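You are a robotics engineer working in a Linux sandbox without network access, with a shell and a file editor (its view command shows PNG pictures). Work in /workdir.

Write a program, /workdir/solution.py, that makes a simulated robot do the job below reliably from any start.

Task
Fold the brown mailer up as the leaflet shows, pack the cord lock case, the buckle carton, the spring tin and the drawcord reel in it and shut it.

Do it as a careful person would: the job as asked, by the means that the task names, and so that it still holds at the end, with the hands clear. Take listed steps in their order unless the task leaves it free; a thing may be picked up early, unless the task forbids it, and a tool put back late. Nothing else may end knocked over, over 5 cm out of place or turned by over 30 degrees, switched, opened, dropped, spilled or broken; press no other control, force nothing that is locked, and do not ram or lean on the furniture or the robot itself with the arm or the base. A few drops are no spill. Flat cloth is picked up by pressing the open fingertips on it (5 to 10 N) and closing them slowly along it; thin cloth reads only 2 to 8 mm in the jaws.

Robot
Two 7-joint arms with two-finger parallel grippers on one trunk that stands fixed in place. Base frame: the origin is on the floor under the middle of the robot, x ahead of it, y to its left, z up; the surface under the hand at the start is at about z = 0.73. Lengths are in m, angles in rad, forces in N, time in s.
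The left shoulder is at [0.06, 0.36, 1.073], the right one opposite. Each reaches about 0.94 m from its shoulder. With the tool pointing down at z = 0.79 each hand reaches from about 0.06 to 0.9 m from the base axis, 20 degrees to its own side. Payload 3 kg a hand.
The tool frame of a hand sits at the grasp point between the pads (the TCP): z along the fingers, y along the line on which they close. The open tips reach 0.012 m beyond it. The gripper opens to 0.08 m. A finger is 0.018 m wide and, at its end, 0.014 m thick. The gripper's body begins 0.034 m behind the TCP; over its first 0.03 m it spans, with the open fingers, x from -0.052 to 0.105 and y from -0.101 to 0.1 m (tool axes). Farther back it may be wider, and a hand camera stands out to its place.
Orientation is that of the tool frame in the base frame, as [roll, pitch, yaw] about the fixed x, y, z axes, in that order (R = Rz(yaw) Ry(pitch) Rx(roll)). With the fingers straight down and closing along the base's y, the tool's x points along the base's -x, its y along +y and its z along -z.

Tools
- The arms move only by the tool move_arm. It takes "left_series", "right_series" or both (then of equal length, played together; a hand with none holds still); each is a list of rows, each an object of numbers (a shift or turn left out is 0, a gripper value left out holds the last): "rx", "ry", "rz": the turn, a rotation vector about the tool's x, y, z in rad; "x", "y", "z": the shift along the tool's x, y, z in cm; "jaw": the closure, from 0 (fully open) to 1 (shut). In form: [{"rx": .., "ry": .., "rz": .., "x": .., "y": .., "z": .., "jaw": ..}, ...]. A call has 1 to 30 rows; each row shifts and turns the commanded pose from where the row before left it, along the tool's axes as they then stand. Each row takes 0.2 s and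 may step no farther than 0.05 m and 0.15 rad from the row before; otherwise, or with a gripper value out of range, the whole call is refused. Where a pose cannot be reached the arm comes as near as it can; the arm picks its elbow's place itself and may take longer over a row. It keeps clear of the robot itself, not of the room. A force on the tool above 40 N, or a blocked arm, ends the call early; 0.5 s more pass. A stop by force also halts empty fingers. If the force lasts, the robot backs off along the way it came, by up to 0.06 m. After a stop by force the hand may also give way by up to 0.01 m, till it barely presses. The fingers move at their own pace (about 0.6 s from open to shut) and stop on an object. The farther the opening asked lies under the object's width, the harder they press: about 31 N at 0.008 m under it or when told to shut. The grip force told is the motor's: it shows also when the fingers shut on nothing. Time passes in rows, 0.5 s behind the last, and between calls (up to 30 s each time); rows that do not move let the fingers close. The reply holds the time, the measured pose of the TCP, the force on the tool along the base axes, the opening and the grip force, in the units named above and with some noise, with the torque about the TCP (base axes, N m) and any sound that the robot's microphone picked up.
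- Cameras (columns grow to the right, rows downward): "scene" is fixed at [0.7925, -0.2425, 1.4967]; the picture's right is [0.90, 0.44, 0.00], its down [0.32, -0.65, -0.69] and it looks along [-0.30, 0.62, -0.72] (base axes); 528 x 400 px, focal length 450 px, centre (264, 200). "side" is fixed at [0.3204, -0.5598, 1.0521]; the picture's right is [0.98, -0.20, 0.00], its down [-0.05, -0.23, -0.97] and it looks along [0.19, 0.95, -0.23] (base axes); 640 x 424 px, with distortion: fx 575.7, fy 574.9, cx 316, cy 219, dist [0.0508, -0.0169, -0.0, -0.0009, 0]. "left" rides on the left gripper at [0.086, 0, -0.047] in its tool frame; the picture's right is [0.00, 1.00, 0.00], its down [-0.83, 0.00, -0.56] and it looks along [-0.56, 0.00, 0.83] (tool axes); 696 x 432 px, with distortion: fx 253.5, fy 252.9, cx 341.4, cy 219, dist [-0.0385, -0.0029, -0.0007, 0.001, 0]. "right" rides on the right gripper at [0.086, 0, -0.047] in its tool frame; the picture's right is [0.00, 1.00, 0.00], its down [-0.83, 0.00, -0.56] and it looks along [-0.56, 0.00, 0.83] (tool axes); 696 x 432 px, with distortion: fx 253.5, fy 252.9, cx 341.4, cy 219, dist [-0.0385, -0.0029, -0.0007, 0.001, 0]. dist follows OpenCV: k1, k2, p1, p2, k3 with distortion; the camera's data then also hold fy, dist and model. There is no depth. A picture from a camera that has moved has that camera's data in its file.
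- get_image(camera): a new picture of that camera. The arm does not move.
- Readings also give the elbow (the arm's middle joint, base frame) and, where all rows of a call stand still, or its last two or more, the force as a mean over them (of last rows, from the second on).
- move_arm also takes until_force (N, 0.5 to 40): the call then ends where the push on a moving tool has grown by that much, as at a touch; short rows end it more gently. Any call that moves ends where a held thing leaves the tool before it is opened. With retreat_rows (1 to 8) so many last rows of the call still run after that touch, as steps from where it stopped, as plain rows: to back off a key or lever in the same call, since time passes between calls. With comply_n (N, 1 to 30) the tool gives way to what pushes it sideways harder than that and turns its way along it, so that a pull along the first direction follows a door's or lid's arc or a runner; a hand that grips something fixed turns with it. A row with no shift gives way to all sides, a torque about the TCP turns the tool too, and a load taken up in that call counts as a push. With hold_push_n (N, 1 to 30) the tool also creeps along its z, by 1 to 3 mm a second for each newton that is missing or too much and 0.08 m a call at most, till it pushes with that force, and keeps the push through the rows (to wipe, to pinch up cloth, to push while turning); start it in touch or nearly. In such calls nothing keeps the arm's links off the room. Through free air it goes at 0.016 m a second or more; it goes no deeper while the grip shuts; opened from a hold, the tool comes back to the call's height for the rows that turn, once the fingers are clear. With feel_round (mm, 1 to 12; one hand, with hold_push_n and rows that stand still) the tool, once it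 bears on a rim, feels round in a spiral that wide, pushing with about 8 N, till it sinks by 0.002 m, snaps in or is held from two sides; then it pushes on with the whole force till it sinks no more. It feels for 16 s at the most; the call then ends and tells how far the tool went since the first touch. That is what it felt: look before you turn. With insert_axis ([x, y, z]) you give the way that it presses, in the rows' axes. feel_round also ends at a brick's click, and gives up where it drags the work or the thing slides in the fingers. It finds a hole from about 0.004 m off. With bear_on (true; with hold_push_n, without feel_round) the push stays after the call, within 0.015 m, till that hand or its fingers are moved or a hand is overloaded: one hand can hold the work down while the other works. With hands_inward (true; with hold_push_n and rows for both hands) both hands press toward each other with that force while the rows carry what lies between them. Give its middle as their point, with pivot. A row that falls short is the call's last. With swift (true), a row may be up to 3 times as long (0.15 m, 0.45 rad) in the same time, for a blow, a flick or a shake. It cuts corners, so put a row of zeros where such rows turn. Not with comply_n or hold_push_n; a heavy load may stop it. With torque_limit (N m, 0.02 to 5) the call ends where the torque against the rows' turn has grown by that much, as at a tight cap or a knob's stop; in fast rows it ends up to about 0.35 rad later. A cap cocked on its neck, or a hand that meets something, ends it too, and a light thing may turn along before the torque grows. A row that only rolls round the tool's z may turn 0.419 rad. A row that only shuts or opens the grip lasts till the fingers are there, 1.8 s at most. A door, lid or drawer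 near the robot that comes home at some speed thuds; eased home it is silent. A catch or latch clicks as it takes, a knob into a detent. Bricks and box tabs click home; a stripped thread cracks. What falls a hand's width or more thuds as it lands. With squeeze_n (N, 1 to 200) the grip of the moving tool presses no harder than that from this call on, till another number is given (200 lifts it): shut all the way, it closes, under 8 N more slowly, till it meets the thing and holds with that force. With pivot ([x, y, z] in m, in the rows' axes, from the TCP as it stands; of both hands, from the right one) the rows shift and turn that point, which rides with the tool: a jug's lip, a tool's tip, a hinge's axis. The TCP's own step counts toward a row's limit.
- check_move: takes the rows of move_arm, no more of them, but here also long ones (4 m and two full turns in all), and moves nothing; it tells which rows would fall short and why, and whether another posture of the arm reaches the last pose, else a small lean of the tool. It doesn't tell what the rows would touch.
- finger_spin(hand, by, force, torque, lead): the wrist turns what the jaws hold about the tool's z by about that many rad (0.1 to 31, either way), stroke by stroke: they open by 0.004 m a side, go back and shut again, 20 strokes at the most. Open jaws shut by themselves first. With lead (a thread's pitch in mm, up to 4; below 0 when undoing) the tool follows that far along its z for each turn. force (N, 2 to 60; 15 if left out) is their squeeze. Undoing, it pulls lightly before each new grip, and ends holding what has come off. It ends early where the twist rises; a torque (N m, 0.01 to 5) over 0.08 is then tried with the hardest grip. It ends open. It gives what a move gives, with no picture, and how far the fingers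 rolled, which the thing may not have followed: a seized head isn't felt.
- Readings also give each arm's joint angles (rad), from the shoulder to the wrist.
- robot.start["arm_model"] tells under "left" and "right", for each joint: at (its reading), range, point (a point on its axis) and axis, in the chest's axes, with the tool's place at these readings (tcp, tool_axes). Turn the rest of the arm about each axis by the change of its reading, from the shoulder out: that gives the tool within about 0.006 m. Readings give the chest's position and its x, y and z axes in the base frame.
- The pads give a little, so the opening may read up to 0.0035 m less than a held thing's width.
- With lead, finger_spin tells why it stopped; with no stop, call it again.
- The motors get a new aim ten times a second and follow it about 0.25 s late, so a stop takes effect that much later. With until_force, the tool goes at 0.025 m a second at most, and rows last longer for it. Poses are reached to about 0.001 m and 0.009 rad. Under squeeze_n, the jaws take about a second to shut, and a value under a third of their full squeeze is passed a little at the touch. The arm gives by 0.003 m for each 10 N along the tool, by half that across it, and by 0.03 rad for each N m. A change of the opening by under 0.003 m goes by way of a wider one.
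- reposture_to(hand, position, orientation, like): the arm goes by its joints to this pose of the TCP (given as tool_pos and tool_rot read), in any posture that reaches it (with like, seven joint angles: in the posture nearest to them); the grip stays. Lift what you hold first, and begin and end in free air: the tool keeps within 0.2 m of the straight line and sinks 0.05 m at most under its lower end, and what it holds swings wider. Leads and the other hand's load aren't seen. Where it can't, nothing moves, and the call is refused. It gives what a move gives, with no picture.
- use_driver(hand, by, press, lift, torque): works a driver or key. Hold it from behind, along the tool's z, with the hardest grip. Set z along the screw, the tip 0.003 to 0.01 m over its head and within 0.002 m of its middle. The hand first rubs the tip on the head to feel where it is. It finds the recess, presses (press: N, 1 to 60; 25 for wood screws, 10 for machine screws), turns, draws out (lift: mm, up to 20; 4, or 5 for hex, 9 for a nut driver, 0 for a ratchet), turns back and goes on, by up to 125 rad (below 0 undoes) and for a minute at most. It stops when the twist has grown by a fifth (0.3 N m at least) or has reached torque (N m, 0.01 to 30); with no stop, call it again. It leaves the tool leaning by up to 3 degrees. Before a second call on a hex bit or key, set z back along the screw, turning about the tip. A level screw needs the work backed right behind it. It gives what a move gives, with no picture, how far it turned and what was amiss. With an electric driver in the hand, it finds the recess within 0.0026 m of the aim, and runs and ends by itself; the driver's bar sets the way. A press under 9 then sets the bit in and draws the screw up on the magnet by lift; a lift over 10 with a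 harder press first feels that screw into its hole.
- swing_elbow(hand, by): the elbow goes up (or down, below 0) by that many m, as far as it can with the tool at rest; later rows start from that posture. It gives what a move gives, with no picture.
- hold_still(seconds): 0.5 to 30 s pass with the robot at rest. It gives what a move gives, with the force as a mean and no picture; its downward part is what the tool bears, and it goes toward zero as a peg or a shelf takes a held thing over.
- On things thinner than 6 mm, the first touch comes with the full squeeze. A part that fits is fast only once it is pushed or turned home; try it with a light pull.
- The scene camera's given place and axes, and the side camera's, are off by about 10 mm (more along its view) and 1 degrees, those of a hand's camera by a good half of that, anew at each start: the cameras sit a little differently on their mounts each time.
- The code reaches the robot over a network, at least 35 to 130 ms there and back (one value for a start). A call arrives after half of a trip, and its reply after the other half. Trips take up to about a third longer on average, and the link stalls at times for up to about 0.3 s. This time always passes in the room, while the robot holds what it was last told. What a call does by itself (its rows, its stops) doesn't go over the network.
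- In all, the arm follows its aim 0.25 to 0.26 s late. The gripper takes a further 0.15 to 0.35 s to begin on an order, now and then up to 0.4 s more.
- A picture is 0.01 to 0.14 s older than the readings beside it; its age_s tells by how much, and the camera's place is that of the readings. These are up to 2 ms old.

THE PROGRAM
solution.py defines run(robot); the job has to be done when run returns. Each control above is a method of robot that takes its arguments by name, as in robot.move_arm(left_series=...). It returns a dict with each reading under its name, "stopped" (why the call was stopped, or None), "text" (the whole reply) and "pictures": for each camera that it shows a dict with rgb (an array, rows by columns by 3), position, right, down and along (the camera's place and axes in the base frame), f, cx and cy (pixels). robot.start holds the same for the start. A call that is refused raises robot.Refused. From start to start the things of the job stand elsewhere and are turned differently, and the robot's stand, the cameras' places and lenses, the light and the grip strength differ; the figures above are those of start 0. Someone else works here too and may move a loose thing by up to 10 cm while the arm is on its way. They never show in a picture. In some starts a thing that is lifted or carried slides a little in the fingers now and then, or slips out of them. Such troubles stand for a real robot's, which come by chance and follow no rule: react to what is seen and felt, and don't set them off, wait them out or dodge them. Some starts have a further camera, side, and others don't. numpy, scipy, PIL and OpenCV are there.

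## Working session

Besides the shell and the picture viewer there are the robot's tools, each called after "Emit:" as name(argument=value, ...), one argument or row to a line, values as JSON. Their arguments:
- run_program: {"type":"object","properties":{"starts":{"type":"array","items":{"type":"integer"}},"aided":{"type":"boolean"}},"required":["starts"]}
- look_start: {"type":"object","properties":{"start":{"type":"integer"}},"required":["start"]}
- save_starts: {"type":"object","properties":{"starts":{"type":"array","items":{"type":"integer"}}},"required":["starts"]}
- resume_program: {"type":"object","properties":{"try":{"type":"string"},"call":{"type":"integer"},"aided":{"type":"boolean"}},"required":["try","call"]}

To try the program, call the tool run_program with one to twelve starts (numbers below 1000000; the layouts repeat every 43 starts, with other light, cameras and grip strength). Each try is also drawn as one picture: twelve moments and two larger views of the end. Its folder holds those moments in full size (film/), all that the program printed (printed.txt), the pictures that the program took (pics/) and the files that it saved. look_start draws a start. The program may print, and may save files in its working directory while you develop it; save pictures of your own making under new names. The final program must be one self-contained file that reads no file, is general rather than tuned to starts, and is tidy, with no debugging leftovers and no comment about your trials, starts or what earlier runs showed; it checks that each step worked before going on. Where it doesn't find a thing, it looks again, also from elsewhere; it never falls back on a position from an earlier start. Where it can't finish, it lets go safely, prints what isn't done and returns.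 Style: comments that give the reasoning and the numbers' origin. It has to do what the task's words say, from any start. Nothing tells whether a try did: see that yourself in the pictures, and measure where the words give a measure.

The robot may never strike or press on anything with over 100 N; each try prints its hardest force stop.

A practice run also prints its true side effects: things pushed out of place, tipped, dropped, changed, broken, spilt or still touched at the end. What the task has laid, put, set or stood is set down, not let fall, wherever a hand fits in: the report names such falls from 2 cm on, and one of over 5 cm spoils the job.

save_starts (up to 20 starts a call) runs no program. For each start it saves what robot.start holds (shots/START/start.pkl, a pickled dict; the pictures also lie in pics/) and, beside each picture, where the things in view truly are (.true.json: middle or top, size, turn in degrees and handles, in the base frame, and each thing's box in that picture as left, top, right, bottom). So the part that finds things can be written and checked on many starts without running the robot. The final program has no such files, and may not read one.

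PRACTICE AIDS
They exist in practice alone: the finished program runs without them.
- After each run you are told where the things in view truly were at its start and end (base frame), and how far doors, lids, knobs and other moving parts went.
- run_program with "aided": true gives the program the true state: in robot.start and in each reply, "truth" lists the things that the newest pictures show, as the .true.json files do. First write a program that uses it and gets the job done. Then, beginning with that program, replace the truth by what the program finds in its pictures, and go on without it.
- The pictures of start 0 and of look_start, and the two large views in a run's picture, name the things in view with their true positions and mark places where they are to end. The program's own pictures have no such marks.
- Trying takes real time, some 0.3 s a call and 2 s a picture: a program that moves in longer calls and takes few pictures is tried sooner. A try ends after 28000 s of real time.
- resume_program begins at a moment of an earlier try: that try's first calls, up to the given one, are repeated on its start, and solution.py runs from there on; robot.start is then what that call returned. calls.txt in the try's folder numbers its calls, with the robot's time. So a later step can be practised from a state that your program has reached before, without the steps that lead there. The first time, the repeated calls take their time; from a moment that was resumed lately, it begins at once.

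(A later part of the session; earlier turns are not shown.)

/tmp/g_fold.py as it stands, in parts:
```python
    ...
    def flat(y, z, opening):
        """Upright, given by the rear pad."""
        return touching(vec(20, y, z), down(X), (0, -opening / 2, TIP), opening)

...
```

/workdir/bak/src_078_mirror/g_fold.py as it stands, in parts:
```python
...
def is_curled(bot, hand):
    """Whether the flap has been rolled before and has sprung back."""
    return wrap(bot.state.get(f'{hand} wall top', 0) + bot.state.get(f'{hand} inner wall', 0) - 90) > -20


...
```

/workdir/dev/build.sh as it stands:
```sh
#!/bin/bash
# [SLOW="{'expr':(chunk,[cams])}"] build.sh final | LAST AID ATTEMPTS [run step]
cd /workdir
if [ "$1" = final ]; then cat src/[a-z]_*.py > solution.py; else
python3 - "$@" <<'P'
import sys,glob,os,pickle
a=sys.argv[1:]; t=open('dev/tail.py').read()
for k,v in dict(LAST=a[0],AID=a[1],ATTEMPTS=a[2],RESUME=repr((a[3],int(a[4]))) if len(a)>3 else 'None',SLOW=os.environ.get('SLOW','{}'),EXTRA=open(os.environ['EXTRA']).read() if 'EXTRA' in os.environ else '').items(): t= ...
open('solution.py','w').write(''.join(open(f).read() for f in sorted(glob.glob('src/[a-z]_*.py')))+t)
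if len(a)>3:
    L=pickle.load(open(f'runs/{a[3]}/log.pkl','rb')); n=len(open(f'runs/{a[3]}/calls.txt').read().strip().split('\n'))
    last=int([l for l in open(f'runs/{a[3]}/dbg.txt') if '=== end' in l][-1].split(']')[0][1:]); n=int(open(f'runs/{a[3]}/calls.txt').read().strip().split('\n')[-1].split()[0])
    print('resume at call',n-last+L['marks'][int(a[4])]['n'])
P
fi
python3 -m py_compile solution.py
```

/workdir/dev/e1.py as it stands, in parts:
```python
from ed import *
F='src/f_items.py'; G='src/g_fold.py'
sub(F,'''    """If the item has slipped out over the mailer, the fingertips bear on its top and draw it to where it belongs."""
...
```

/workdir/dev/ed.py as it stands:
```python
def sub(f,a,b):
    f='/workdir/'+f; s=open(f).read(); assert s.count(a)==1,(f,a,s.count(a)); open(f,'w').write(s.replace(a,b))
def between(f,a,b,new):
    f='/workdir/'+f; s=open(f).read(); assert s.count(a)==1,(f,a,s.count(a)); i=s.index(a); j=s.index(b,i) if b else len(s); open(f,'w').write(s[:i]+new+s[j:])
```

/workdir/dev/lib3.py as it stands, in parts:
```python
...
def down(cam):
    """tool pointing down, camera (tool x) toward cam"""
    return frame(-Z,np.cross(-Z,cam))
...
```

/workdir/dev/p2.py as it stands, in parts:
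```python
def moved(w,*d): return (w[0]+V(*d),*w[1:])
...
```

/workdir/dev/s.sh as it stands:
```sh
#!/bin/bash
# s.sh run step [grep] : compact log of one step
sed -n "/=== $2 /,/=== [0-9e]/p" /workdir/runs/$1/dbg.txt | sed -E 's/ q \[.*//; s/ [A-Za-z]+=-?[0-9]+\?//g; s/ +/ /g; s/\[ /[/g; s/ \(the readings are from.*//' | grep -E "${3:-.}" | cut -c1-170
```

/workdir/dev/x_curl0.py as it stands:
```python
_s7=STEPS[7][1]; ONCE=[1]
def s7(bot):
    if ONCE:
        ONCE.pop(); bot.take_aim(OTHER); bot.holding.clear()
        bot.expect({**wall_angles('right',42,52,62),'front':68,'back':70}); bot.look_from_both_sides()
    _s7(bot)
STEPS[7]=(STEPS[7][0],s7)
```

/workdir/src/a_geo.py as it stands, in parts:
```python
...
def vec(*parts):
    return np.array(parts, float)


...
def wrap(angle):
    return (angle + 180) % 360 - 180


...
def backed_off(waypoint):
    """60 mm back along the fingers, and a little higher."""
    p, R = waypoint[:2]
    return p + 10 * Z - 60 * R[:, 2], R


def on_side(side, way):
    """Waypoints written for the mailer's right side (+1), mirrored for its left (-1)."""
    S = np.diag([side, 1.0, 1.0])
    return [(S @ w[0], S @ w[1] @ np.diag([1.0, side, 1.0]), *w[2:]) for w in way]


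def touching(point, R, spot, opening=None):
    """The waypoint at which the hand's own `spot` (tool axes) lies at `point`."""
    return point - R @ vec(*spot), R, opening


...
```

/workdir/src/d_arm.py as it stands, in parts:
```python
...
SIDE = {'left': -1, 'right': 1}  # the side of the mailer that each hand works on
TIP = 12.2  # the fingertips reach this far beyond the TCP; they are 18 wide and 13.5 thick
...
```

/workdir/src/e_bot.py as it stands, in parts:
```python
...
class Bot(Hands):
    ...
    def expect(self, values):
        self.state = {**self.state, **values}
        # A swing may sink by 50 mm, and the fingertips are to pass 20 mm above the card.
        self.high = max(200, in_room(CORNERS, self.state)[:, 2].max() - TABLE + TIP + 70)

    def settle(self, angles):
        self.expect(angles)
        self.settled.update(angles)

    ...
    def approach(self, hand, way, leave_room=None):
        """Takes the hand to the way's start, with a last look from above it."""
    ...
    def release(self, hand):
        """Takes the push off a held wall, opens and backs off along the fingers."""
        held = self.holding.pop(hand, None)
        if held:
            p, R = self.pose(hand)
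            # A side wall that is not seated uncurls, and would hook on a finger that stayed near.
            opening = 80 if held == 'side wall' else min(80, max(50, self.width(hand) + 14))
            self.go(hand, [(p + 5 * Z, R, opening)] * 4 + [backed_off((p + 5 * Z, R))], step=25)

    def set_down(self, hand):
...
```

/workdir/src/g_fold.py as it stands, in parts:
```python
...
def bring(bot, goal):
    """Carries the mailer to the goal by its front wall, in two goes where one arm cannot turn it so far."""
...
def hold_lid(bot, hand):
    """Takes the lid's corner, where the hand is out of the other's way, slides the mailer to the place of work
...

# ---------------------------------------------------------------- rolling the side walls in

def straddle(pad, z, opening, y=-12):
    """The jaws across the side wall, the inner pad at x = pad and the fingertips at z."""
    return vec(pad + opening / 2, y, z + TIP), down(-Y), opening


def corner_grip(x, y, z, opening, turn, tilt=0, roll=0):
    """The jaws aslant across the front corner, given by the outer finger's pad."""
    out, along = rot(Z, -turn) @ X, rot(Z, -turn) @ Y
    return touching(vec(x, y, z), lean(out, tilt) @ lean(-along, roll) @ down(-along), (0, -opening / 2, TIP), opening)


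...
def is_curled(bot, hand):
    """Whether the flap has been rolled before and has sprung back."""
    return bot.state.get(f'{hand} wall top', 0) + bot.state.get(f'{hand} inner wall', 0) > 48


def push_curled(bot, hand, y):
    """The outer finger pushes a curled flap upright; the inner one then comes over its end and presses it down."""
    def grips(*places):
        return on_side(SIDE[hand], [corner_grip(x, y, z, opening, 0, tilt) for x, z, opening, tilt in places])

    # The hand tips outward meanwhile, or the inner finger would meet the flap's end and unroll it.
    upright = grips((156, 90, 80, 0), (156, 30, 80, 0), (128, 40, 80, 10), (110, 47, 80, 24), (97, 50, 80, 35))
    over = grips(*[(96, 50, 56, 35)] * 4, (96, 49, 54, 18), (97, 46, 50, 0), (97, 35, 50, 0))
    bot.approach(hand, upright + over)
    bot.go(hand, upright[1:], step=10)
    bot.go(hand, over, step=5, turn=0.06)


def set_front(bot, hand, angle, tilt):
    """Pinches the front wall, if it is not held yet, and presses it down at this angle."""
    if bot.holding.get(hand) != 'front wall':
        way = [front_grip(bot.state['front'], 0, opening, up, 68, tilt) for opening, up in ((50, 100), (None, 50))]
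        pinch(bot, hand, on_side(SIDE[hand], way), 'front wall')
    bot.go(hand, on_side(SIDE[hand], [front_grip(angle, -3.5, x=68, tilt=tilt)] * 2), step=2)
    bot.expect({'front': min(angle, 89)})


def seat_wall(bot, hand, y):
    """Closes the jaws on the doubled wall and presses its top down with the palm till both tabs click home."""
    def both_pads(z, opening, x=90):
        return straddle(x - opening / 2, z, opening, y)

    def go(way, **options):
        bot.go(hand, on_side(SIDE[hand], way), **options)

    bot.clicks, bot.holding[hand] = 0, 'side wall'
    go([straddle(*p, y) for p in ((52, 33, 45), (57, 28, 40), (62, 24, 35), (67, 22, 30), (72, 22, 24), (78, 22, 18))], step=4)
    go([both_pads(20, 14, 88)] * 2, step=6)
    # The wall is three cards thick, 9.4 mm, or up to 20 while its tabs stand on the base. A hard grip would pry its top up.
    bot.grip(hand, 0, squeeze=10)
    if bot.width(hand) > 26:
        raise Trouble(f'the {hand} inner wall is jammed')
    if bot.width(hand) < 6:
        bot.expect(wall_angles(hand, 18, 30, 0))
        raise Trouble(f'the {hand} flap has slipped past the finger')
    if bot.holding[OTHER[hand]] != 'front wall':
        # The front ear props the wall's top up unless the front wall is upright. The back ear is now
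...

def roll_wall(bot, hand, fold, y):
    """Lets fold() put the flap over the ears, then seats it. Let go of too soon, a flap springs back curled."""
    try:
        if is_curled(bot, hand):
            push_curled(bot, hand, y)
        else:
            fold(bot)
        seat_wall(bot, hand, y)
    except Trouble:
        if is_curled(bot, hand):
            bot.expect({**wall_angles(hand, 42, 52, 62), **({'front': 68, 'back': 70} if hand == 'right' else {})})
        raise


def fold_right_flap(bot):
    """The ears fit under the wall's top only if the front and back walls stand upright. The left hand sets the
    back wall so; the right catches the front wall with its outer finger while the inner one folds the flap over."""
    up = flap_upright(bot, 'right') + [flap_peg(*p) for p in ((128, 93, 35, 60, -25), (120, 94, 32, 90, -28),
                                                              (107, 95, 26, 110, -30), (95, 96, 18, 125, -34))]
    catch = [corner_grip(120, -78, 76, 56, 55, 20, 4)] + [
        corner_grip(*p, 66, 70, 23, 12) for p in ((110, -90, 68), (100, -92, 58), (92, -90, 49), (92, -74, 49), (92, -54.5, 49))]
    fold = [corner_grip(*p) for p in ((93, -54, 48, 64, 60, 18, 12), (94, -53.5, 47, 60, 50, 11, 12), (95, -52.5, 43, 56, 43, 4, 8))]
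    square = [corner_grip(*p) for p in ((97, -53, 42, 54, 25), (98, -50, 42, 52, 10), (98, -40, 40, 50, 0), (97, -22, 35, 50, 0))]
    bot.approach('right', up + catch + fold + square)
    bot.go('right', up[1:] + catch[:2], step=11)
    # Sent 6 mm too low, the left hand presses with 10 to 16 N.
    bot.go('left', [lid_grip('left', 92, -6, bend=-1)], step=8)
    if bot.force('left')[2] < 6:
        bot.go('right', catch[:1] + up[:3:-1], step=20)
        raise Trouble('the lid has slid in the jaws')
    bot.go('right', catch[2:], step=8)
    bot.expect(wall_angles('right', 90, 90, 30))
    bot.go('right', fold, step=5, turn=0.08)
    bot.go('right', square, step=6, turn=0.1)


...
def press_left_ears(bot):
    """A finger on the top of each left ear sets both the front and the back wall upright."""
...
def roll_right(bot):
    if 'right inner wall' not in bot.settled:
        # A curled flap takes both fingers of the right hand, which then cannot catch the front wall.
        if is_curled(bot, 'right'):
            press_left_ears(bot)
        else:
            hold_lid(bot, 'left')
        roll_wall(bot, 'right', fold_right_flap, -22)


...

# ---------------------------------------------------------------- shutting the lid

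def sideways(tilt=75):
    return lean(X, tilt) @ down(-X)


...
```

Emit:
resume_program(
  try="076_start197",
  call=218,
  aided=true,
)

```text
start 197: the program ran to its end; ended at 500 s after 36 calls; force stops 0; side effects: none; picture: runs/080_start197/film.png
truly, at the start (base frame, m): brown mailer middle [0.576, 0.192, 0.731], turned -145.0 degrees; cord lock case middle [0.604, 0.434, 0.741], turned 59.0 degrees; brown mailer inside top [0.579, 0.189, 0.733], turned -145.0 degrees; buckle carton middle [0.492, 0.437, 0.74], turned -101.0 degrees; spring tin middle [0.669, 0.526, 0.74], turned -33.0 degrees; drawcord reel middle [0.418, 0.452, 0.74], turned 98.0 degrees; brown mailer right back ear middle [0.529, 0.059, 0.731], turned to 0.0 degrees (shut 90.0, open 0.0); brown mailer right wall top middle [0.449, 0.104, 0.731], turned to 0.0 degrees (shut 90.0, open 0.0); brown mailer right inner wall middle [0.423, 0.086, 0.731], turned to 0.0 degrees (shut 90.0, open 0.0); brown mailer right outer wall middle [0.475, 0.123, 0.731], turned to -0.0 degrees (shut 90.0, open 0.0); brown mailer right lid wing middle [0.587, -0.005, 0.731], turned to 0.0 degrees (shut 90.0, open 0.0); brown mailer back wall middle [0.624, 0.122, 0.731], turned to -0.0 degrees (shut 90.0, open 0.0); brown mailer right front ear middle [0.435, 0.196, 0.731], turned to -0.0 degrees (shut 90.0, open 0.0); liner ring middle [0.525, -0.165, 0.75], turned -90.0 degrees; brown mailer lid middle [0.671, 0.054, 0.731], turned to -0.0 degrees (shut 90.0, open 0.0); brown mailer front wall middle [0.529, 0.262, 0.731], turned to 0.0 degrees (shut 90.0, open 0.0)
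truly, at the end (base frame, m): brown mailer middle [0.512, 0.119, 0.731], turned -80.0 degrees; cord lock case middle [0.604, 0.434, 0.741], turned 59.0 degrees; brown mailer inside top [0.516, 0.12, 0.733], turned -80.0 degrees; buckle carton middle [0.488, 0.434, 0.74], turned -99.0 degrees; spring tin middle [0.669, 0.526, 0.74], turned -33.0 degrees; drawcord reel middle [0.418, 0.452, 0.74], turned 98.0 degrees; brown mailer left front ear middle [0.444, 0.208, 0.767], turned to 66.9 degrees (shut 90.0, open 0.0); brown mailer front wall middle [0.442, 0.107, 0.756], turned to 58.6 degrees (shut 90.0, open 0.0); brown mailer left wall top middle [0.487, 0.26, 0.768], turned to 0.8 degrees (shut 90.0, open 0.0); brown mailer left inner wall middle [0.483, 0.284, 0.788], turned to 0.9 degrees (shut 90.0, open 0.0); brown mailer left outer wall middle [0.491, 0.234, 0.749], turned to 36.6 degrees (shut 90.0, open 0.0); brown mailer left back ear middle [0.533, 0.221, 0.764], turned to 73.4 degrees (shut 90.0, open 0.0); brown mailer left lid wing middle [0.57, 0.234, 0.842], turned to -1.3 degrees (shut 90.0, open 0.0); brown mailer tuck flap middle [0.599, 0.134, 0.92], turned to 0.8 degrees (shut 90.0, open 0.0); brown mailer lid middle [0.588, 0.132, 0.841], turned to 4.8 degrees (shut 90.0, open 0.0); brown mailer right front ear middle [0.479, 0.013, 0.767], turned to 68.3 degrees (shut 90.0, open 0.0)
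truly, parts that move: brown mailer right back ear turns from 90 (shut) to 0 (open) degrees: 0 at the start, 0 to 88.1 on the way, 71.6 at the end; brown mailer right wall top turns from 90 (shut) to 0 (open) degrees: 0 at the start, 0 to 73.8 on the way, 56.5 at the end; brown mailer right inner wall turns from 90 (shut) to 0 (open) degrees: 0 at the start, 0 to 49.5 on the way, 45.1 at the end; brown mailer right outer wall turns from 90 (shut) to 0 (open) degrees: -0 at the start, -0 to 50.4 on the way, 39.8 at the end; brown mailer right lid wing turns from 90 (shut) to 0 (open) degrees: 0 at the start, -1.4 to 0 on the way, -1.3 at the end; brown mailer back wall turns from 90 (shut) to 0 (open) degrees: -0 at the start, -0 to 83.3 on the way, 82.9 at the end; brown mailer right front ear turns from 90 (shut) to 0 (open) degrees: -0 at the start, -0 to 98.8 on the way, 68.3 at the end; brown mailer lid turns from 90 (shut) to 0 (open) degrees: -0 at the start, -0 to 6.5 on the way, 4.8 at the end
[36] === end t=500 real 52 rbe=72? rP=56? rI=45? rO=40? B=83
```

```bash
cd /workdir; dev/s.sh 080_start197 7 | cut -c1-170| sed -n '7,60p'
```

```text
[7] LOOK lr 0.90 err(0.4,-0.4) -0.3 F71(+1) R0(+0) B74(-1) L6(+1) lfe73(+6) lO37(+1) rO50(-0) rP55(-2) rI10(-34)
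[8] swing l cost 1.1 [0.3 0. -0.1 2.2 0. 1. 1.9] 
[9] LOOK l 0.99 err(-1.8,0.0) -0.2 lfe73(+6) rI10(-34)
[10] approach:1018 l [-123 98 204] e [-0.2 0.5 1. ] F [-0. -0.7 0.7] w 60.2 | B=75 L=5 lfe=67 lO=36 lbe=73 M(2,-0,1) y0 t0
[11] pinch:1526 l [-74 89 155] e [-0.2 -0.3 -1.3] F [-1. -0.6 0.1] w 60.2 | B=75 L=5 lfe=67 lO=36 lbe=73 M(2,-0,1) y0 t0
[12] pinch:1527 l [-74 89 155] e [-0.1 -0.3 -0.9] F [-0.3 -0.3 -0.3] w 2.6 | B=74 L=5 lfe=67 lO=36 lbe=73 M(2,1,1) y0 t0
[13] hold_lid:1692 l [-74 89 151] e [-0.1 0.7 2.8] F [0.4 0.7 6. ] w 2.6 | B=73 L=6 lfe=67 lO=36 lbe=73 M(2,1,2) y0 t0
[14] hold_lid:1693 l [-74 77 153] e [-0.3 1.3 2.6] F [0.3 2.5 5.4] w 2.6 | B=79 L=4 lfe=67 lO=36 lbe=73 M(2,-0,1) y0 t0
[15] swing r cost 51.9 [-1.4 0.3 2. 2.3 -0.4 1. -0.7] 
[16] LOOK r 0.99 err(2.6,-1.6) 0.1 lfe73(+6) rO47(-3) rI13(-32)
[17] approach:1018 r [220 -28 101] e [0.7 0.1 1.7] F [0.3 1.1 0.6] w 0.0 | rP=56 rI=45 rO=46 B=79 rfe=69 L=4 lbe=73 M(-3,1,2) y-0 t0
[19] fold_right_flap:1936 r [99 -67 92] e [0.5 -0.2 0.1] F [0.3 0.3 0.2] w 65.9 | rbe=75 rP=56 rI=45 rO=46 rfe=69 L=4 F=70 lbe=73 M(-3,1,2) y-0 t0
[20] fold_right_flap:1938 l [-74 52 153] e [-0.7 3.1 4.7] F [2.1 1.5 10.7] w 2.6 | rbe=82 rP=56 rI=45 rO=45 rfe=68 L=6 F=70 M(2,-1,2) y0 t0
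[21] fold_right_flap:1942 r [81 -31 73] e [1.1 -0.9 0.6] F [2.2 -1.7 0.4] w 66.4 | rbe=81 rP=56 rI=45 rO=41 rfe=80 L=6 F=85 M(-2,2,2) y1 t0
[22] fold_right_flap:1944 r [74 -35 57] e [1.4 -0.9 1.3] F [2. -0.2 0. ] w 56.2 | rbe=82 rP=56 rI=45 rO=41 rfe=76 L=5 F=74 M(-4,1,2) y-0 t0
[23] fold_right_flap:1945 r [72 -22 47] e [1.2 -0.8 0.9] F [2.6 -4.9 3.2] w 51.0 | rbe=88 rP=66 rI=48 rO=46 rfe=84 L=5 F=70 lW=-4 M(-1,25,1) y7 t0
[24] seat_wall:1873 r [87 -22 34] e [0.3 -0.2 1. ] F [1. -2.7 4. ] w 18.5 | rbe=88 rP=69 rI=50 rO=40 rfe=94 L=5 F=62 lbe=88 M(-2,26,1) y7 t0
[25] seat_wall:1874 r [88 -22 32] e [1. -0.3 2.7] F [3. -5.1 10.3] w 15.1 | rbe=88 rP=71 rI=47 rO=40 rfe=94 L=5 F=61 lbe=88 M(-2,26,1) y7 t0
[26] seat_wall:1876 r [88 -22 32] e [3.5 -0.1 2.4] F [7.6 -7. 9.9] w 8.3 | rbe=88 rP=74 rI=46 rO=40 rfe=99 L=5 F=59 lbe=88 M(-2,26,1) y7 t0
[27] release:1036 l [-116 51 210] e [-0.8 -0.9 0.9] F [0.9 -0.3 -0.4] w 50.0 | rbe=78 rP=73 rI=46 rO=39 B=83 rfe=96 F=58 M(-3,23,1) y8 t0
[28] swing:898 l [-121 53 301] e [-0.2 -0. -0.1] F [-0.1 0. 0.3] w 50.0 | rbe=78 rP=73 rI=46 rO=39 B=83 rfe=95 L=5 F=58 M(-7,25,1) y8 t0
[29] swing l cost 4.0 [0.1 -0.4 0.3 2.6 0.2 1. -1.3] 
[30] LOOK l 0.91 err(-0.4,-1.0) 0.1 lbe73(-15) lfe73(+6) rbe73(-4) rfe73(-22) rO82(+43) rP85(+12) rI95(+49)
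[31] swing l cost 140.7 [-0.6 -0.9 1. 2.6 0.8 1.2 -1.6] 
[32] LOOK l 0.88 err(-0.5,-0.5) 0.3 lbe73(-15) lfe73(+6) rbe73(-4) rfe73(-22) rO82(+43) rP85(+12) rI95(+49)
[33] NOTE ['left hand out of reach, approached as far as the arm can: row 5 (row 5: joint 4, 6 at its end (1 is at the shoulder); short by 0.034 m and 0.105 rad)']
[33] approach:1018 l [-66 -108 121] e [0. 0. 0.] F [0.7 0.3 0. ] w 50.0 | rbe=77 rP=73 rI=46 rO=39 B=83 rfe=94 F=59 lfe=67 M(-0,1,2) y-0 t0
rolling in the right wall: the left hand fell short
[34] NOTE ['left hand out of reach, approached as far as the arm can: row 5 (row 5: joint 4 at its end (1 is at the shoulder); short by 0.015 m and 0.0 rad)']
[34] release:1036 l [-69 -110 133] e [0. 0. 0.] F [0.9 0.3 -0.6] w 64.0 | rbe=77 rP=73 rI=46 rO=39 B=83 rfe=94 F=59 lfe=67 M(-0,1,2) y-0 t0
[35] release:1036 r [89 -21 110] e [-0.2 -1. -2.6] F [-0. -0.3 -0.3] w 79.7 | rbe=72 rP=56 rI=45 rO=40 rfe=68 L=5 F=59 lfe=67 M(-1,23,1) y9 t0
[36] let_go:1053 r [89 -21 292] e [-0.1 0.1 -2.5] F [-0.4 0.2 -0.6] w 79.7 | rfe=68 L=5 F=59 lfe=67 lO=37 lbe=73 M(-1,23,1) y9 t0
Not done: rolling in the right wall
[36] === end t=500 real 52 rfe=68 L=5 F=59 lfe=67 lO=37 lbe=73 M(6,-2,1) y1 t0
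```

```bash
cd /workdir/dev; python3 - <<'E'
from ed import *
f='src/g_fold.py'
sub(f,"return wrap(bot.state.get(f'{hand} wall top', 0) + bot.state.get(f'{hand} inner wall', 0) - 90) > -20","return bot.state.get(f'{hand} wall top', 0) + bot.state.get(f'{hand} inner wall', 0) > 48")
E
cd ..; grep -n "def press_left_ears" -A16 src/g_fold.py; dev/s.sh 076_start180 8 'LOOK lr|slipped'; SLOW="{\"fn=='press_left_ears'\":(2,[])}" EXTRA=dev/x_curl0.py dev/build.sh 7 0 1 076_start197 7
```

```text
571:def press_left_ears(bot):
572-    """A finger on the top of each left ear sets both the front and the back wall upright."""
573-    def on_ears(z, opening):
574-        return touching(vec(87, 0, z), sideways(82), (-9, 0, TIP), opening)
575-
576-    bring(bot, bot.place)
577-    way = on_side(-1, [moved(on_ears(100, 80), 30), on_ears(64, 80)]
578-                  + [on_ears(*p) for p in np.linspace((53, 80), (48, 44), 7)] + [on_ears(48, 44)] * 2)
579-    bot.approach('left', way)
580-    bot.holding['left'] = 'ears'
581-    bot.go('left', way[1:2], step=25)
582-    bot.go('left', way[2:], step=2)
583-    bot.expect({'front': 87, 'back': 85, 'left outer wall': 12})
584-
585-
586-def roll_right(bot):
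587-    if 'right inner wall' not in bot.settled:
rolling in the left wall: the left flap has slipped past the finger
[245] LOOK lr 0.95 err(0.0,1.0) -0.3 F91(+0) R0(+0) B84(-1) L4(+3) lfe73(-10) lO20(+2) lP55(+22) lI-27(-27)
resume at call 192
```

Emit:
resume_program(
  try="076_start197",
  call=218,
  aided=true,
)

```text
start 197: the program ran to its end; ended at 477 s after 28 calls; force stops 0; side effects: none; picture: runs/081_start197/film.png
truly, at the start (base frame, m): brown mailer middle [0.576, 0.192, 0.731], turned -145.0 degrees; cord lock case middle [0.604, 0.434, 0.741], turned 59.0 degrees; brown mailer inside top [0.579, 0.189, 0.733], turned -145.0 degrees; buckle carton middle [0.492, 0.437, 0.74], turned -101.0 degrees; spring tin middle [0.669, 0.526, 0.74], turned -33.0 degrees; drawcord reel middle [0.418, 0.452, 0.74], turned 98.0 degrees; brown mailer right back ear middle [0.529, 0.059, 0.731], turned to 0.0 degrees (shut 90.0, open 0.0); brown mailer right wall top middle [0.449, 0.104, 0.731], turned to 0.0 degrees (shut 90.0, open 0.0); brown mailer right inner wall middle [0.423, 0.086, 0.731], turned to 0.0 degrees (shut 90.0, open 0.0); brown mailer right outer wall middle [0.475, 0.123, 0.731], turned to -0.0 degrees (shut 90.0, open 0.0); brown mailer right lid wing middle [0.587, -0.005, 0.731], turned to 0.0 degrees (shut 90.0, open 0.0); brown mailer back wall middle [0.624, 0.122, 0.731], turned to -0.0 degrees (shut 90.0, open 0.0); brown mailer right front ear middle [0.435, 0.196, 0.731], turned to -0.0 degrees (shut 90.0, open 0.0); liner ring middle [0.525, -0.165, 0.75], turned -90.0 degrees; brown mailer lid middle [0.671, 0.054, 0.731], turned to -0.0 degrees (shut 90.0, open 0.0); brown mailer front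 wall middle [0.529, 0.262, 0.731], turned to 0.0 degrees (shut 90.0, open 0.0)
truly, at the end (base frame, m): brown mailer middle [0.488, 0.11, 0.731], turned -87.0 degrees; cord lock case middle [0.604, 0.434, 0.741], turned 59.0 degrees; brown mailer inside top [0.492, 0.11, 0.733], turned -87.0 degrees; buckle carton middle [0.488, 0.434, 0.74], turned -99.0 degrees; spring tin middle [0.669, 0.526, 0.74], turned -33.0 degrees; drawcord reel middle [0.418, 0.452, 0.74], turned 98.0 degrees; brown mailer tuck flap middle [0.585, 0.115, 0.918], turned to 0.8 degrees (shut 90.0, open 0.0); brown mailer left lid wing middle [0.565, 0.217, 0.841], turned to -1.2 degrees (shut 90.0, open 0.0); brown mailer right lid wing middle [0.575, 0.011, 0.841], turned to -1.3 degrees (shut 90.0, open 0.0); brown mailer lid middle [0.57, 0.114, 0.84], turned to 3.8 degrees (shut 90.0, open 0.0); brown mailer right inner wall middle [0.495, -0.022, 0.784], turned to 45.0 degrees (shut 90.0, open 0.0); brown mailer right front ear middle [0.449, 0.009, 0.765], turned to 68.3 degrees (shut 90.0, open 0.0); brown mailer right back ear middle [0.533, 0.015, 0.764], turned to 71.7 degrees (shut 90.0, open 0.0); brown mailer left inner wall middle [0.479, 0.293, 0.757], turned to -1.3 degrees (shut 90.0, open 0.0); brown mailer left back ear middle [0.526, 0.215, 0.764], turned to 58.3 degrees (shut 90.0, open 0.0); brown mailer left front ear middle [0.439, 0.209, 0.765], turned to 62.6 degrees (shut 90.0, open 0.0)
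truly, parts that move: brown mailer right back ear turns from 90 (shut) to 0 (open) degrees: 0 at the start, 0 to 103.8 on the way, 71.7 at the end; brown mailer right wall top turns from 90 (shut) to 0 (open) degrees: 0 at the start, 0 to 89.9 on the way, 56.4 at the end; brown mailer right inner wall turns from 90 (shut) to 0 (open) degrees: 0 at the start, 0 to 80.8 on the way, 45 at the end; brown mailer right outer wall turns from 90 (shut) to 0 (open) degrees: -0 at the start, -0 to 50.4 on the way, 22.6 at the end; brown mailer right lid wing turns from 90 (shut) to 0 (open) degrees: 0 at the start, -1.4 to 0 on the way, -1.3 at the end; brown mailer back wall turns from 90 (shut) to 0 (open) degrees: -0 at the start, -0 to 91.1 on the way, 74.7 at the end; brown mailer right front ear turns from 90 (shut) to 0 (open) degrees: -0 at the start, -0 to 103 on the way, 68.3 at the end; brown mailer lid turns from 90 (shut) to 0 (open) degrees: -0 at the start, -0 to 4.7 on the way, 3.8 at the end
[28] === end t=477 real 28 rbe=72 rP=56? rI=45 rO=23? B=75?
```

```bash
cd /workdir; r=$(ls runs | tail -1); echo $r; dev/s.sh $r 7 | cut -c1-170| sed -n '7,60p'
```

```text
081_start197
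[7] LOOK lr 0.98 err(0.5,-0.4) -0.2 F71(+1) R0(+0) B74(-1) L6(+2) lfe73(+6) lO37(+1) rO50(-0) rP66(+10) rI45(+0)
[8] swing l cost 0.7 [-0.2 -0.3 0.2 2.5 0.8 1. 1.1] 
[9] LOOK l 0.99 err(-1.5,-0.3) -0.2 lfe73(+6) rP62(+6)
[10] approach:1018 l [-128 0 111] e [-0.8 1.1 -0. ] F [-1.4 0.4 0.5] w 80.0 | B=75 L=5 F=70 lfe=67 lO=33 lbe=73 M(2,0,1) y0 t0
[11] press_left_ears:1974 l [-98 0 75] e [0.1 0.7 1.3] F [-0.7 0. 0.4] w 80.0 | B=75 L=5 F=70 lfe=67 lO=21 lbe=73 M(2,0,2) y0 t0
[12] press_left_ears:1975 l [-98 0 63] e [-0.8 -0.1 5.4] F [-2.6 -0.8 19.1] w 73.2 | B=78 L=4 F=73 lfe=67 lO=16 lbe=73 M(2,0,2) y0 t0
[13] press_left_ears:1975 l [-98 0 61] e [-0.4 0.6 5.8] F [-4.1 -0.7 17.5] w 61.5 | B=84 L=4 F=80 lfe=67 lO=15 lbe=73 M(2,0,1) y0 t0
[14] press_left_ears:1975 l [-98 0 59] e [-0.2 0.9 5.2] F [-1. 0.8 16.3] w 49.9 | B=89 L=3 F=86 lfe=68 lO=14 lbe=74 M(2,0,1) y0 t0
[15] press_left_ears:1975 l [-98 0 59] e [-0.1 1.7 5. ] F [-1.3 0.8 15.6] w 43.9 | B=91 L=3 F=90 lfe=68 lO=6 lbe=73 M(2,0,1) y0 t0
[16] press_left_ears:1975 l [-98 0 59] e [0. 1.7 5. ] F [-1.2 1.2 17.4] w 43.9 | B=91 L=3 F=90 lfe=68 lO=6 lbe=73 M(2,0,1) y0 t0
[17] swing r cost 1.3 [1.7 0.1 -0.9 2.1 0.1 1. 0.7] 
[18] LOOK r 0.76 err(0.9,1.5) -0.0 R-9(-9) B84(-7) lfe73(+4) lO15(+9) rO42(-8) rP62(+6)
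[19] approach:1018 r [116 -22 102] e [0.2 1. 2.5] F [0.3 -0.6 -0.2] w 79.9 | rbe=80 rP=56 rI=45 rfe=73 lfe=69 lO=6 lbe=74 M(-1,-2,2) y0 t0
[20] push_curled:1851 r [71 -22 83] e [1.2 1.7 1. ] F [2.8 0.9 1.6] w 80.2 | rbe=104 rI=59 rO=24 rfe=103 lfe=68 lO=5 lbe=74 M(-1,-2,1) y0 t0
[21] push_curled:1852 r [72 -22 47] e [-0.3 0.6 0.3] F [-0.1 0.2 0.4] w 49.7 | rbe=90 rI=71 rO=13 rfe=90 F=90 lfe=68 lO=5 lbe=74 M(-1,-2,1) y0 t0
[22] seat_wall:1873 r [87 -22 34] e [-0.1 -0.6 -0.3] F [-0.7 0.4 0.9] w 17.7 | rbe=90 rP=88 rI=79 rO=7 rfe=90 lfe=68 lO=5 lbe=74 M(-1,-2,1) y0 t0
[23] seat_wall:1874 r [88 -22 32] e [0.5 -0.4 -0.8] F [0.3 0.2 0.2] w 13.9 | rbe=91 rP=90 rI=81 rO=7 rfe=91 lfe=68 lO=5 lbe=74 M(-1,-2,1) y0 t0
[24] seat_wall:1876 r [88 -22 32] e [0.6 -0.5 -0.6] F [0.5 -2.1 1.7] w 2.7 | rbe=90 rP=90 rI=81 rO=6 rfe=90 lfe=68 lO=5 lbe=74 M(-1,-2,1) y0 t0
rolling in the right wall: the right flap has slipped past the finger
[25] release:1036 l [-157 0 82] e [-0.7 -0.3 0.7] F [0.5 0.7 0.3] w 57.5 | rbe=90 rP=89 rI=81 rO=6 rfe=90 lfe=62 lO=8 lbe=58 M(1,0,1) y0 t0
[26] let_go:1053 l [-157 0 300] e [0. -0. 0.8] F [-1.1 -0.1 -0.5] w 57.5 | rbe=90 rP=89 rI=81 rO=6 B=78 rfe=90 L=4 F=89 lfe=62 M(1,0,1) y0 t0
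[27] release:1036 r [88 -22 107] e [-0.3 -0.8 -0.9] F [-0.5 -0.4 -0.3] w 79.7 | rbe=72 rP=56 rI=45 rO=23 B=75 rfe=68 L=4 F=70 M(9,-5,1) y2 t0
[28] let_go:1053 r [88 -22 300] e [-1.4 -1.2 0.2] F [0. 0.7 -0.5] w 79.7 | rbe=72 rI=45 rfe=68 L=4 lfe=63 lbe=58 M(9,-5,1) y2 t0
Not done: rolling in the right wall
[28] === end t=477 real 28 rbe=72 rI=45 rfe=68 L=4 lfe=63 lbe=58 M(11,-3,1) y2 t0
```

```bash
cd /workdir/dev; python3 - <<'E'
from ed import *
f='src/g_fold.py'
between(f,"def push_curled(","def set_front(",'''def push_curled(bot, hand, square_up):
    """The outer finger pushes a curled flap upright; the inner one then comes over its end and presses it down.

    In between, square_up() sets the front and back walls upright. Any sooner, their ears would press the flap flat.
    """
    def grips(*places):
        return on_side(SIDE[hand], [corner_grip(x, ROLLED_AT[hand], z, opening, 0, tilt) for x, z, opening, tilt in places])

    # The hand tips outward meanwhile, or the inner finger would meet the flap's end and unroll it.
    upright = grips((172, 90, 80, 0), (172, 8, 80, 0), (150, 14, 80, 0), (138, 30, 80, 4), (128, 40, 80, 10),
                    (110, 47, 80, 24), (97, 50, 80, 35))
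    over = grips(*[(96, 50, 56, 35)] * 4, (96, 49, 54, 18), (97, 46, 50, 0), (97, 35, 50, 0))
    bot.approach(hand, upright + over)
    bot.go(hand, upright[1:], step=10)
    square_up()
    bot.go(hand, over, step=5, turn=0.06)


''')
sub(f,"""# ---------------------------------------------------------------- rolling the side walls in

""","""# ---------------------------------------------------------------- rolling the side walls in

ROLLED_AT = {'right': -22, 'left': -12}  # where along each side wall the jaws close on it


""")
between(f,"def seat_wall(","    # The wall is three cards",'''def seat_wall(bot, hand):
    """Closes the jaws on the doubled wall and presses its top down with the palm till both tabs click home."""
    def both_pads(z, opening, x=90):
        return straddle(x - opening / 2, z, opening, y)

    def go(way, **options):
        bot.go(hand, on_side(SIDE[hand], way), **options)

    y, bot.clicks, bot.holding[hand] = ROLLED_AT[hand], 0, 'side wall'
    go([straddle(*p, y) for p in ((52, 33, 45), (57, 28, 40), (62, 24, 35), (67, 22, 30), (72, 22, 24), (78, 22, 18))], step=4)
    go([both_pads(20, 14, 88)] * 2, step=6)
''')
between(f,"def roll_wall(","    except Trouble:\n        if is_curled",'''def roll_wall(bot, hand, fold):
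    """Lets fold() put the flap over the ears, then seats it. Let go of too soon, a flap springs back curled."""
    try:
        fold(bot)
        seat_wall(bot, hand)
''')
sub(f,"    bot.approach('right', up + catch + fold + square)\n","    hold_lid(bot, 'left')\n    bot.approach('right', up + catch + fold + square)\n")
between(f,"def press_left_ears(","# ---------------------------------------------------------------- shutting",'''def fold_curled_right_flap(bot):
    """No finger of the right hand is free to catch the front wall. So the left lays one on the peak of each left
    ear (61 mm high), presses with about 18 N, and draws both walls upright by closing its jaws."""
    def on_ears(z, opening):
        return on_side(-1, [touching(vec(87, 0, z), sideways(82), (-9, 0, TIP), opening)])[0]

    def square_up():
        bot.go('left', [on_ears(*p) for p in [*np.linspace((53, 80), (48, 44), 7), (48, 44), (48, 44)]])

    bring(bot, bot.place)
    bot.approach('left', [moved(on_ears(100, 80), -30), on_ears(64, 80), on_ears(48, 44)])
    bot.holding['left'] = 'ears'
    bot.go('left', [on_ears(64, 80)], step=25)
    bot.go('left', [on_ears(55, 80)], step=2)
    bot.expect({'left outer wall': 18})
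    push_curled(bot, 'right', square_up)


def fold_curled_left_flap(bot):
    set_front(bot, 'right', 84, 25)
    push_curled(bot, 'left', lambda: set_front(bot, 'right', 90, 25))


def roll_right(bot):
    if 'right inner wall' not in bot.settled:
        roll_wall(bot, 'right', fold_curled_right_flap if is_curled(bot, 'right') else fold_right_flap)


def roll_left(bot):
    """The right wall now keeps the back wall up."""
    if 'left inner wall' not in bot.settled:
        bot.release('left')
        bring(bot, bot.place)
        set_front(bot, 'right', 90, 25)
        roll_wall(bot, 'left', fold_curled_left_flap if is_curled(bot, 'left') else fold_left_flap)
    bot.settle({'front': 89, 'base': 0})


''')
sub('src/e_bot.py',"""            self.go(hand, [(p + 5 * Z, R, opening)] * 4 + [backed_off((p + 5 * Z, R))], step=25)
""","""            p = p + Z * (20 if held == 'ears' else 5)
            self.go(hand, [(p, R, opening)] * 4 + [backed_off((p, R))], step=25)
""")
E
cd ..; SLOW="{\"fn=='push_curled'\":(2,[])}" EXTRA=dev/x_curl0.py dev/build.sh 8 0 1 076_start197 7
```

```text
resume at call 192
```

Emit:
resume_program(
  try="076_start197",
  call=218,
  aided=true,
)

```text
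start 197: the program ran to its end; ended at 463 s after 24 calls; force stops 3, the hardest at 55 N; side effects: none; picture: runs/082_start197/film.png
truly, at the start (base frame, m): brown mailer middle [0.576, 0.192, 0.731], turned -145.0 degrees; cord lock case middle [0.604, 0.434, 0.741], turned 59.0 degrees; brown mailer inside top [0.579, 0.189, 0.733], turned -145.0 degrees; buckle carton middle [0.492, 0.437, 0.74], turned -101.0 degrees; spring tin middle [0.669, 0.526, 0.74], turned -33.0 degrees; drawcord reel middle [0.418, 0.452, 0.74], turned 98.0 degrees; brown mailer right back ear middle [0.529, 0.059, 0.731], turned to 0.0 degrees (shut 90.0, open 0.0); brown mailer right wall top middle [0.449, 0.104, 0.731], turned to 0.0 degrees (shut 90.0, open 0.0); brown mailer right inner wall middle [0.423, 0.086, 0.731], turned to 0.0 degrees (shut 90.0, open 0.0); brown mailer right outer wall middle [0.475, 0.123, 0.731], turned to -0.0 degrees (shut 90.0, open 0.0); brown mailer right lid wing middle [0.587, -0.005, 0.731], turned to 0.0 degrees (shut 90.0, open 0.0); brown mailer back wall middle [0.624, 0.122, 0.731], turned to -0.0 degrees (shut 90.0, open 0.0); brown mailer right front ear middle [0.435, 0.196, 0.731], turned to -0.0 degrees (shut 90.0, open 0.0); liner ring middle [0.525, -0.165, 0.75], turned -90.0 degrees; brown mailer lid middle [0.671, 0.054, 0.731], turned to -0.0 degrees (shut 90.0, open 0.0); brown mailer front wall middle [0.529, 0.262, 0.731], turned to 0.0 degrees (shut 90.0, open 0.0)
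truly, at the end (base frame, m): brown mailer middle [0.489, 0.119, 0.731], turned -90.0 degrees; cord lock case middle [0.604, 0.434, 0.741], turned 59.0 degrees; brown mailer inside top [0.493, 0.119, 0.733], turned -90.0 degrees; buckle carton middle [0.488, 0.434, 0.74], turned -99.0 degrees; spring tin middle [0.669, 0.526, 0.74], turned -33.0 degrees; drawcord reel middle [0.418, 0.452, 0.74], turned 98.0 degrees; brown mailer tuck flap middle [0.585, 0.118, 0.918], turned to 0.8 degrees (shut 90.0, open 0.0); brown mailer right lid wing middle [0.571, 0.015, 0.841], turned to -1.3 degrees (shut 90.0, open 0.0); brown mailer left lid wing middle [0.572, 0.221, 0.841], turned to -1.3 degrees (shut 90.0, open 0.0); brown mailer right inner wall middle [0.489, 0.015, 0.797], turned to 45.5 degrees (shut 90.0, open 0.0); brown mailer lid middle [0.571, 0.118, 0.84], turned to 4.7 degrees (shut 90.0, open 0.0); brown mailer right wall top middle [0.489, -0.01, 0.78], turned to 53.5 degrees (shut 90.0, open 0.0); brown mailer left inner wall middle [0.49, 0.295, 0.774], turned to -1.4 degrees (shut 90.0, open 0.0); brown mailer right front ear middle [0.444, 0.021, 0.766], turned to 69.9 degrees (shut 90.0, open 0.0); brown mailer left wall top middle [0.49, 0.266, 0.76], turned to -1.6 degrees (shut 90.0, open 0.0); brown mailer right back ear middle [0.529, 0.022, 0.764], turned to 74.3 degrees (shut 90.0, open 0.0)
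truly, parts that move: brown mailer right back ear turns from 90 (shut) to 0 (open) degrees: 0 at the start, 0 to 79.4 on the way, 74.3 at the end; brown mailer right wall top turns from 90 (shut) to 0 (open) degrees: 0 at the start, 0 to 56.3 on the way, 53.5 at the end; brown mailer right inner wall turns from 90 (shut) to 0 (open) degrees: 0 at the start, 0 to 63.2 on the way, 45.5 at the end; brown mailer right outer wall turns from 90 (shut) to 0 (open) degrees: -0 at the start, -0 to 61.9 on the way, 50.6 at the end; brown mailer right lid wing turns from 90 (shut) to 0 (open) degrees: 0 at the start, -1.4 to 0 on the way, -1.3 at the end; brown mailer back wall turns from 90 (shut) to 0 (open) degrees: -0 at the start, -0 to 75.5 on the way, 74.3 at the end; brown mailer right front ear turns from 90 (shut) to 0 (open) degrees: -0 at the start, -0 to 82.3 on the way, 69.9 at the end; brown mailer lid turns from 90 (shut) to 0 (open) degrees: -0 at the start, -0 to 4.7 on the way, 4.7 at the end
[24] === end t=464 real 20 rbe=74 rP=54 rI=46 rO=51? B=74? r
```

```bash
cd /workdir; r=$(ls runs | tail -1); echo $r; dev/s.sh $r 7 | sed -E 's/ e \[[^]]*\]//' | cut -c1-150| sed -n '7,60p'; grep -E "^rolling|Not done|=== end" runs/$r/dbg.txt
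```

```text
082_start197
[7] LOOK lr 0.83 err(-0.1,-0.6) -0.3 F71(+0) R0(+0) B73(-2) L13(+9) lfe73(+6) lO37(+1) rO50(-0) rP66(+10) rI44(-1)
[8] swing l cost 0.7 [-0.2 -0.3 0.2 2.5 0.8 1. 1.1] 
[9] LOOK l 0.99 err(-1.1,-0.5) -0.2 lfe73(+6) rP63(+7) rI41(-4)
[10] approach:1018 l [-128 0 111] F [0.5 -0.1 -0.1] w 80.1 | B=75 L=5 F=70 lfe=67 lO=33 lbe=73 M(1,0,1) y0 t0
[11] fold_curled_right_flap:1983 l [-98 0 75] F [-1. 0.1 0.4] w 80.1 | B=75 L=5 F=70 lfe=67 lO=20 lbe=73 M(1,0,1) y0 t0
[12] fold_curled_right_flap:1984 l [-98 0 66] F [-1.8 -1.4 14.8] w 79.3 | B=75 L=5 F=70 lfe=68 lO=16 lbe=74 M(1,0,1) y0 t0
[13] swing r cost 1.3 [1.6 0. -0.9 2.2 0. 1. 0.7] 
[14] LOOK r 0.98 err(0.2,0.2) -0.2 lfe73(+5) rP62(+6) rI40(-5)
[15] approach:1018 r [132 -22 102] F [0.4 -0.9 -0.4] w 79.9 | rP=56 rI=45 rO=48 rfe=69 lfe=68 lO=16 lbe=74 M(-0,-0,2) y0 t0
[16] STOP stopped in row 7 (right hand): the force on the tool passed its limit at 50 N
[17] after_stop:757 l [-98 0 66] F [-2.3 -5.5 15.6] w 80.1 | rbe=77 rP=50 rI=61 rO=56 rfe=78 lfe=69 lO=17 lbe=74 M(1,0,1) y-1 t0
[18] STOP stopped in row 4 (right hand): the force on the tool passed its limit at 55 N
[19] after_stop:757 l [-98 0 66] F [-0.1 -3. 13.5] w 80.1 | rbe=79 rP=49 rI=61 rO=59 rfe=79 lfe=69 lO=16 lbe=72 M(1,0,1) y-1 t0
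[20] STOP stopped in row 4 (right hand): the force on the tool passed its limit at 50 N
[20] after_stop:758 r [117 -16 76] F [-1.6 1.3 6.2] w 80.2 | rbe=79 rP=48 rI=62 rO=61 rfe=80 lfe=68 lO=17 lbe=71 M(-0,-1,1) y-1 t0
[20] after_stop:758 r [117 -16 76] F [-1.6 1.3 6.2] w 80.2 | rbe=79 rP=48 rI=62 rO=61 rfe=80 lfe=68 lO=17 lbe=71 M(-0,-1,1) y-1 t0
[20] push_curled:1859 r [117 -16 76] F [-1.6 1.3 6.2] w 80.2 | rbe=79 rP=48 rI=62 rO=61 rfe=80 lfe=68 lO=17 lbe=71 M(-0,-1,1) y-1 t0
rolling in the right wall: stopped in row 4 (right hand): the force on the tool passed its limit at 50 N
[21] release:1037 l [-157 0 107] F [1.4 -0.2 -0.4] w 80.1 | rbe=79 rP=47 rI=63 rO=61 rfe=81 lO=28 M(2,-1,1) y-1 t0
[22] let_go:1054 l [-157 0 292] F [-0.5 0. -0.8] w 80.1 | rbe=79 rP=46 rI=63 rO=62 B=74 rfe=82 L=5 F=68 M(2,-2,1) y-1 t0
[23] release:1037 r [125 -18 150] F [0.8 0.1 0.3] w 79.6 | rbe=74 rP=54 rI=46 rO=51 B=74 rfe=70 L=5 F=68 M(1,-2,1) y-1 t0
[24] let_go:1054 r [125 -18 292] F [0.2 0.4 -0.4] w 79.6 | rbe=74 rP=54 rI=46 rfe=70 L=5 M(1,-2,1) y-1 t0
Not done: rolling in the right wall
[24] === end t=464 real 20 rbe=74 rP=54 rI=46 rfe=70 L=5 M(2,-2,1) y-1 t0
rolling in the right wall: stopped in row 4 (right hand): the force on the tool passed its limit at 50 N (the readings are from after the stop); the commanded pose is now the measured one
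Not done: rolling in the right wall
[24] === end t=464 real 20 rbe=74 rP=54 rI=46 rO=51? B=74? rfe=70 L=5 F=68? lfe=68? lO=28? lbe=71? M(2,-2,1) y-1 t0
```

```bash
cd /workdir/dev; python3 - <<'E'
from ed import *
f='src/g_fold.py'
sub(f,"""grips((172, 90, 80, 0), (172, 8, 80, 0), (150, 14, 80, 0), (138, 30, 80, 4), (128, 40, 80, 10),
                    (110, 47, 80, 24), (97, 50, 80, 35))""","grips((160, 90, 80, 0), (160, 28, 80, 0), (128, 40, 80, 10), (110, 47, 80, 24), (97, 50, 80, 35))")
E
cd ..; SLOW="{\"fn=='push_curled'\":(2,[])}" EXTRA=dev/x_curl0.py dev/build.sh 8 0 1 076_start197 7
```

```text
resume at call 192
```

Emit:
resume_program(
  try="076_start197",
  call=218,
  aided=true,
)

```text
start 197: the program ran to its end; ended at 464 s after 24 calls; force stops 3, the hardest at 49 N; side effects: none; picture: runs/083_start197/film.png
truly, at the start (base frame, m): brown mailer middle [0.576, 0.192, 0.731], turned -145.0 degrees; cord lock case middle [0.604, 0.434, 0.741], turned 59.0 degrees; brown mailer inside top [0.579, 0.189, 0.733], turned -145.0 degrees; buckle carton middle [0.492, 0.437, 0.74], turned -101.0 degrees; spring tin middle [0.669, 0.526, 0.74], turned -33.0 degrees; drawcord reel middle [0.418, 0.452, 0.74], turned 98.0 degrees; brown mailer right back ear middle [0.529, 0.059, 0.731], turned to 0.0 degrees (shut 90.0, open 0.0); brown mailer right wall top middle [0.449, 0.104, 0.731], turned to 0.0 degrees (shut 90.0, open 0.0); brown mailer right inner wall middle [0.423, 0.086, 0.731], turned to 0.0 degrees (shut 90.0, open 0.0); brown mailer right outer wall middle [0.475, 0.123, 0.731], turned to -0.0 degrees (shut 90.0, open 0.0); brown mailer right lid wing middle [0.587, -0.005, 0.731], turned to 0.0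 degrees (shut 90.0, open 0.0); brown mailer back wall middle [0.624, 0.122, 0.731], turned to -0.0 degrees (shut 90.0, open 0.0); brown mailer right front ear middle [0.435, 0.196, 0.731], turned to -0.0 degrees (shut 90.0, open 0.0); liner ring middle [0.525, -0.165, 0.75], turned -90.0 degrees; brown mailer lid middle [0.671, 0.054, 0.731], turned to -0.0 degrees (shut 90.0, open 0.0); brown mailer front wall middle [0.529, 0.262, 0.731], turned to 0.0 degrees (shut 90.0, open 0.0)
truly, at the end (base frame, m): brown mailer middle [0.49, 0.12, 0.731], turned -90.0 degrees; cord lock case middle [0.604, 0.434, 0.741], turned 59.0 degrees; brown mailer inside top [0.494, 0.12, 0.733], turned -90.0 degrees; buckle carton middle [0.488, 0.434, 0.74], turned -99.0 degrees; spring tin middle [0.669, 0.526, 0.74], turned -33.0 degrees; drawcord reel middle [0.418, 0.452, 0.74], turned 98.0 degrees; brown mailer tuck flap middle [0.587, 0.119, 0.918], turned to 0.8 degrees (shut 90.0, open 0.0); brown mailer right lid wing middle [0.572, 0.016, 0.841], turned to -1.3 degrees (shut 90.0, open 0.0); brown mailer left lid wing middle [0.573, 0.222, 0.841], turned to -1.3 degrees (shut 90.0, open 0.0); brown mailer right inner wall middle [0.489, 0.014, 0.799], turned to 46.8 degrees (shut 90.0, open 0.0); brown mailer lid middle [0.572, 0.119, 0.84], turned to 4.7 degrees (shut 90.0, open 0.0); brown mailer right wall top middle [0.489, -0.01, 0.78], turned to 49.3 degrees (shut 90.0, open 0.0); brown mailer left inner wall middle [0.491, 0.296, 0.773], turned to -1.4 degrees (shut 90.0, open 0.0); brown mailer right front ear middle [0.445, 0.022, 0.766], turned to 70.6 degrees (shut 90.0, open 0.0); brown mailer left wall top middle [0.491, 0.267, 0.76], turned to -1.6 degrees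 (shut 90.0, open 0.0); brown mailer right back ear middle [0.53, 0.023, 0.765], turned to 74.0 degrees (shut 90.0, open 0.0)
truly, parts that move: brown mailer right back ear turns from 90 (shut) to 0 (open) degrees: 0 at the start, 0 to 79.3 on the way, 74 at the end; brown mailer right wall top turns from 90 (shut) to 0 (open) degrees: 0 at the start, 0 to 56.3 on the way, 49.3 at the end; brown mailer right inner wall turns from 90 (shut) to 0 (open) degrees: 0 at the start, 0 to 67.3 on the way, 46.8 at the end; brown mailer right outer wall turns from 90 (shut) to 0 (open) degrees: -0 at the start, -0 to 61.9 on the way, 50.5 at the end; brown mailer right lid wing turns from 90 (shut) to 0 (open) degrees: 0 at the start, -1.4 to 0 on the way, -1.3 at the end; brown mailer back wall turns from 90 (shut) to 0 (open) degrees: -0 at the start, -0 to 75.3 on the way, 74 at the end; brown mailer right front ear turns from 90 (shut) to 0 (open) degrees: -0 at the start, -0 to 82.3 on the way, 70.6 at the end; brown mailer lid turns from 90 (shut) to 0 (open) degrees: -0 at the start, -0 to 4.7 on the way, 4.7 at the end
[24] === end t=464 real 20 rbe=74 rP=49 rI=47 rO=50? B=74? r
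```

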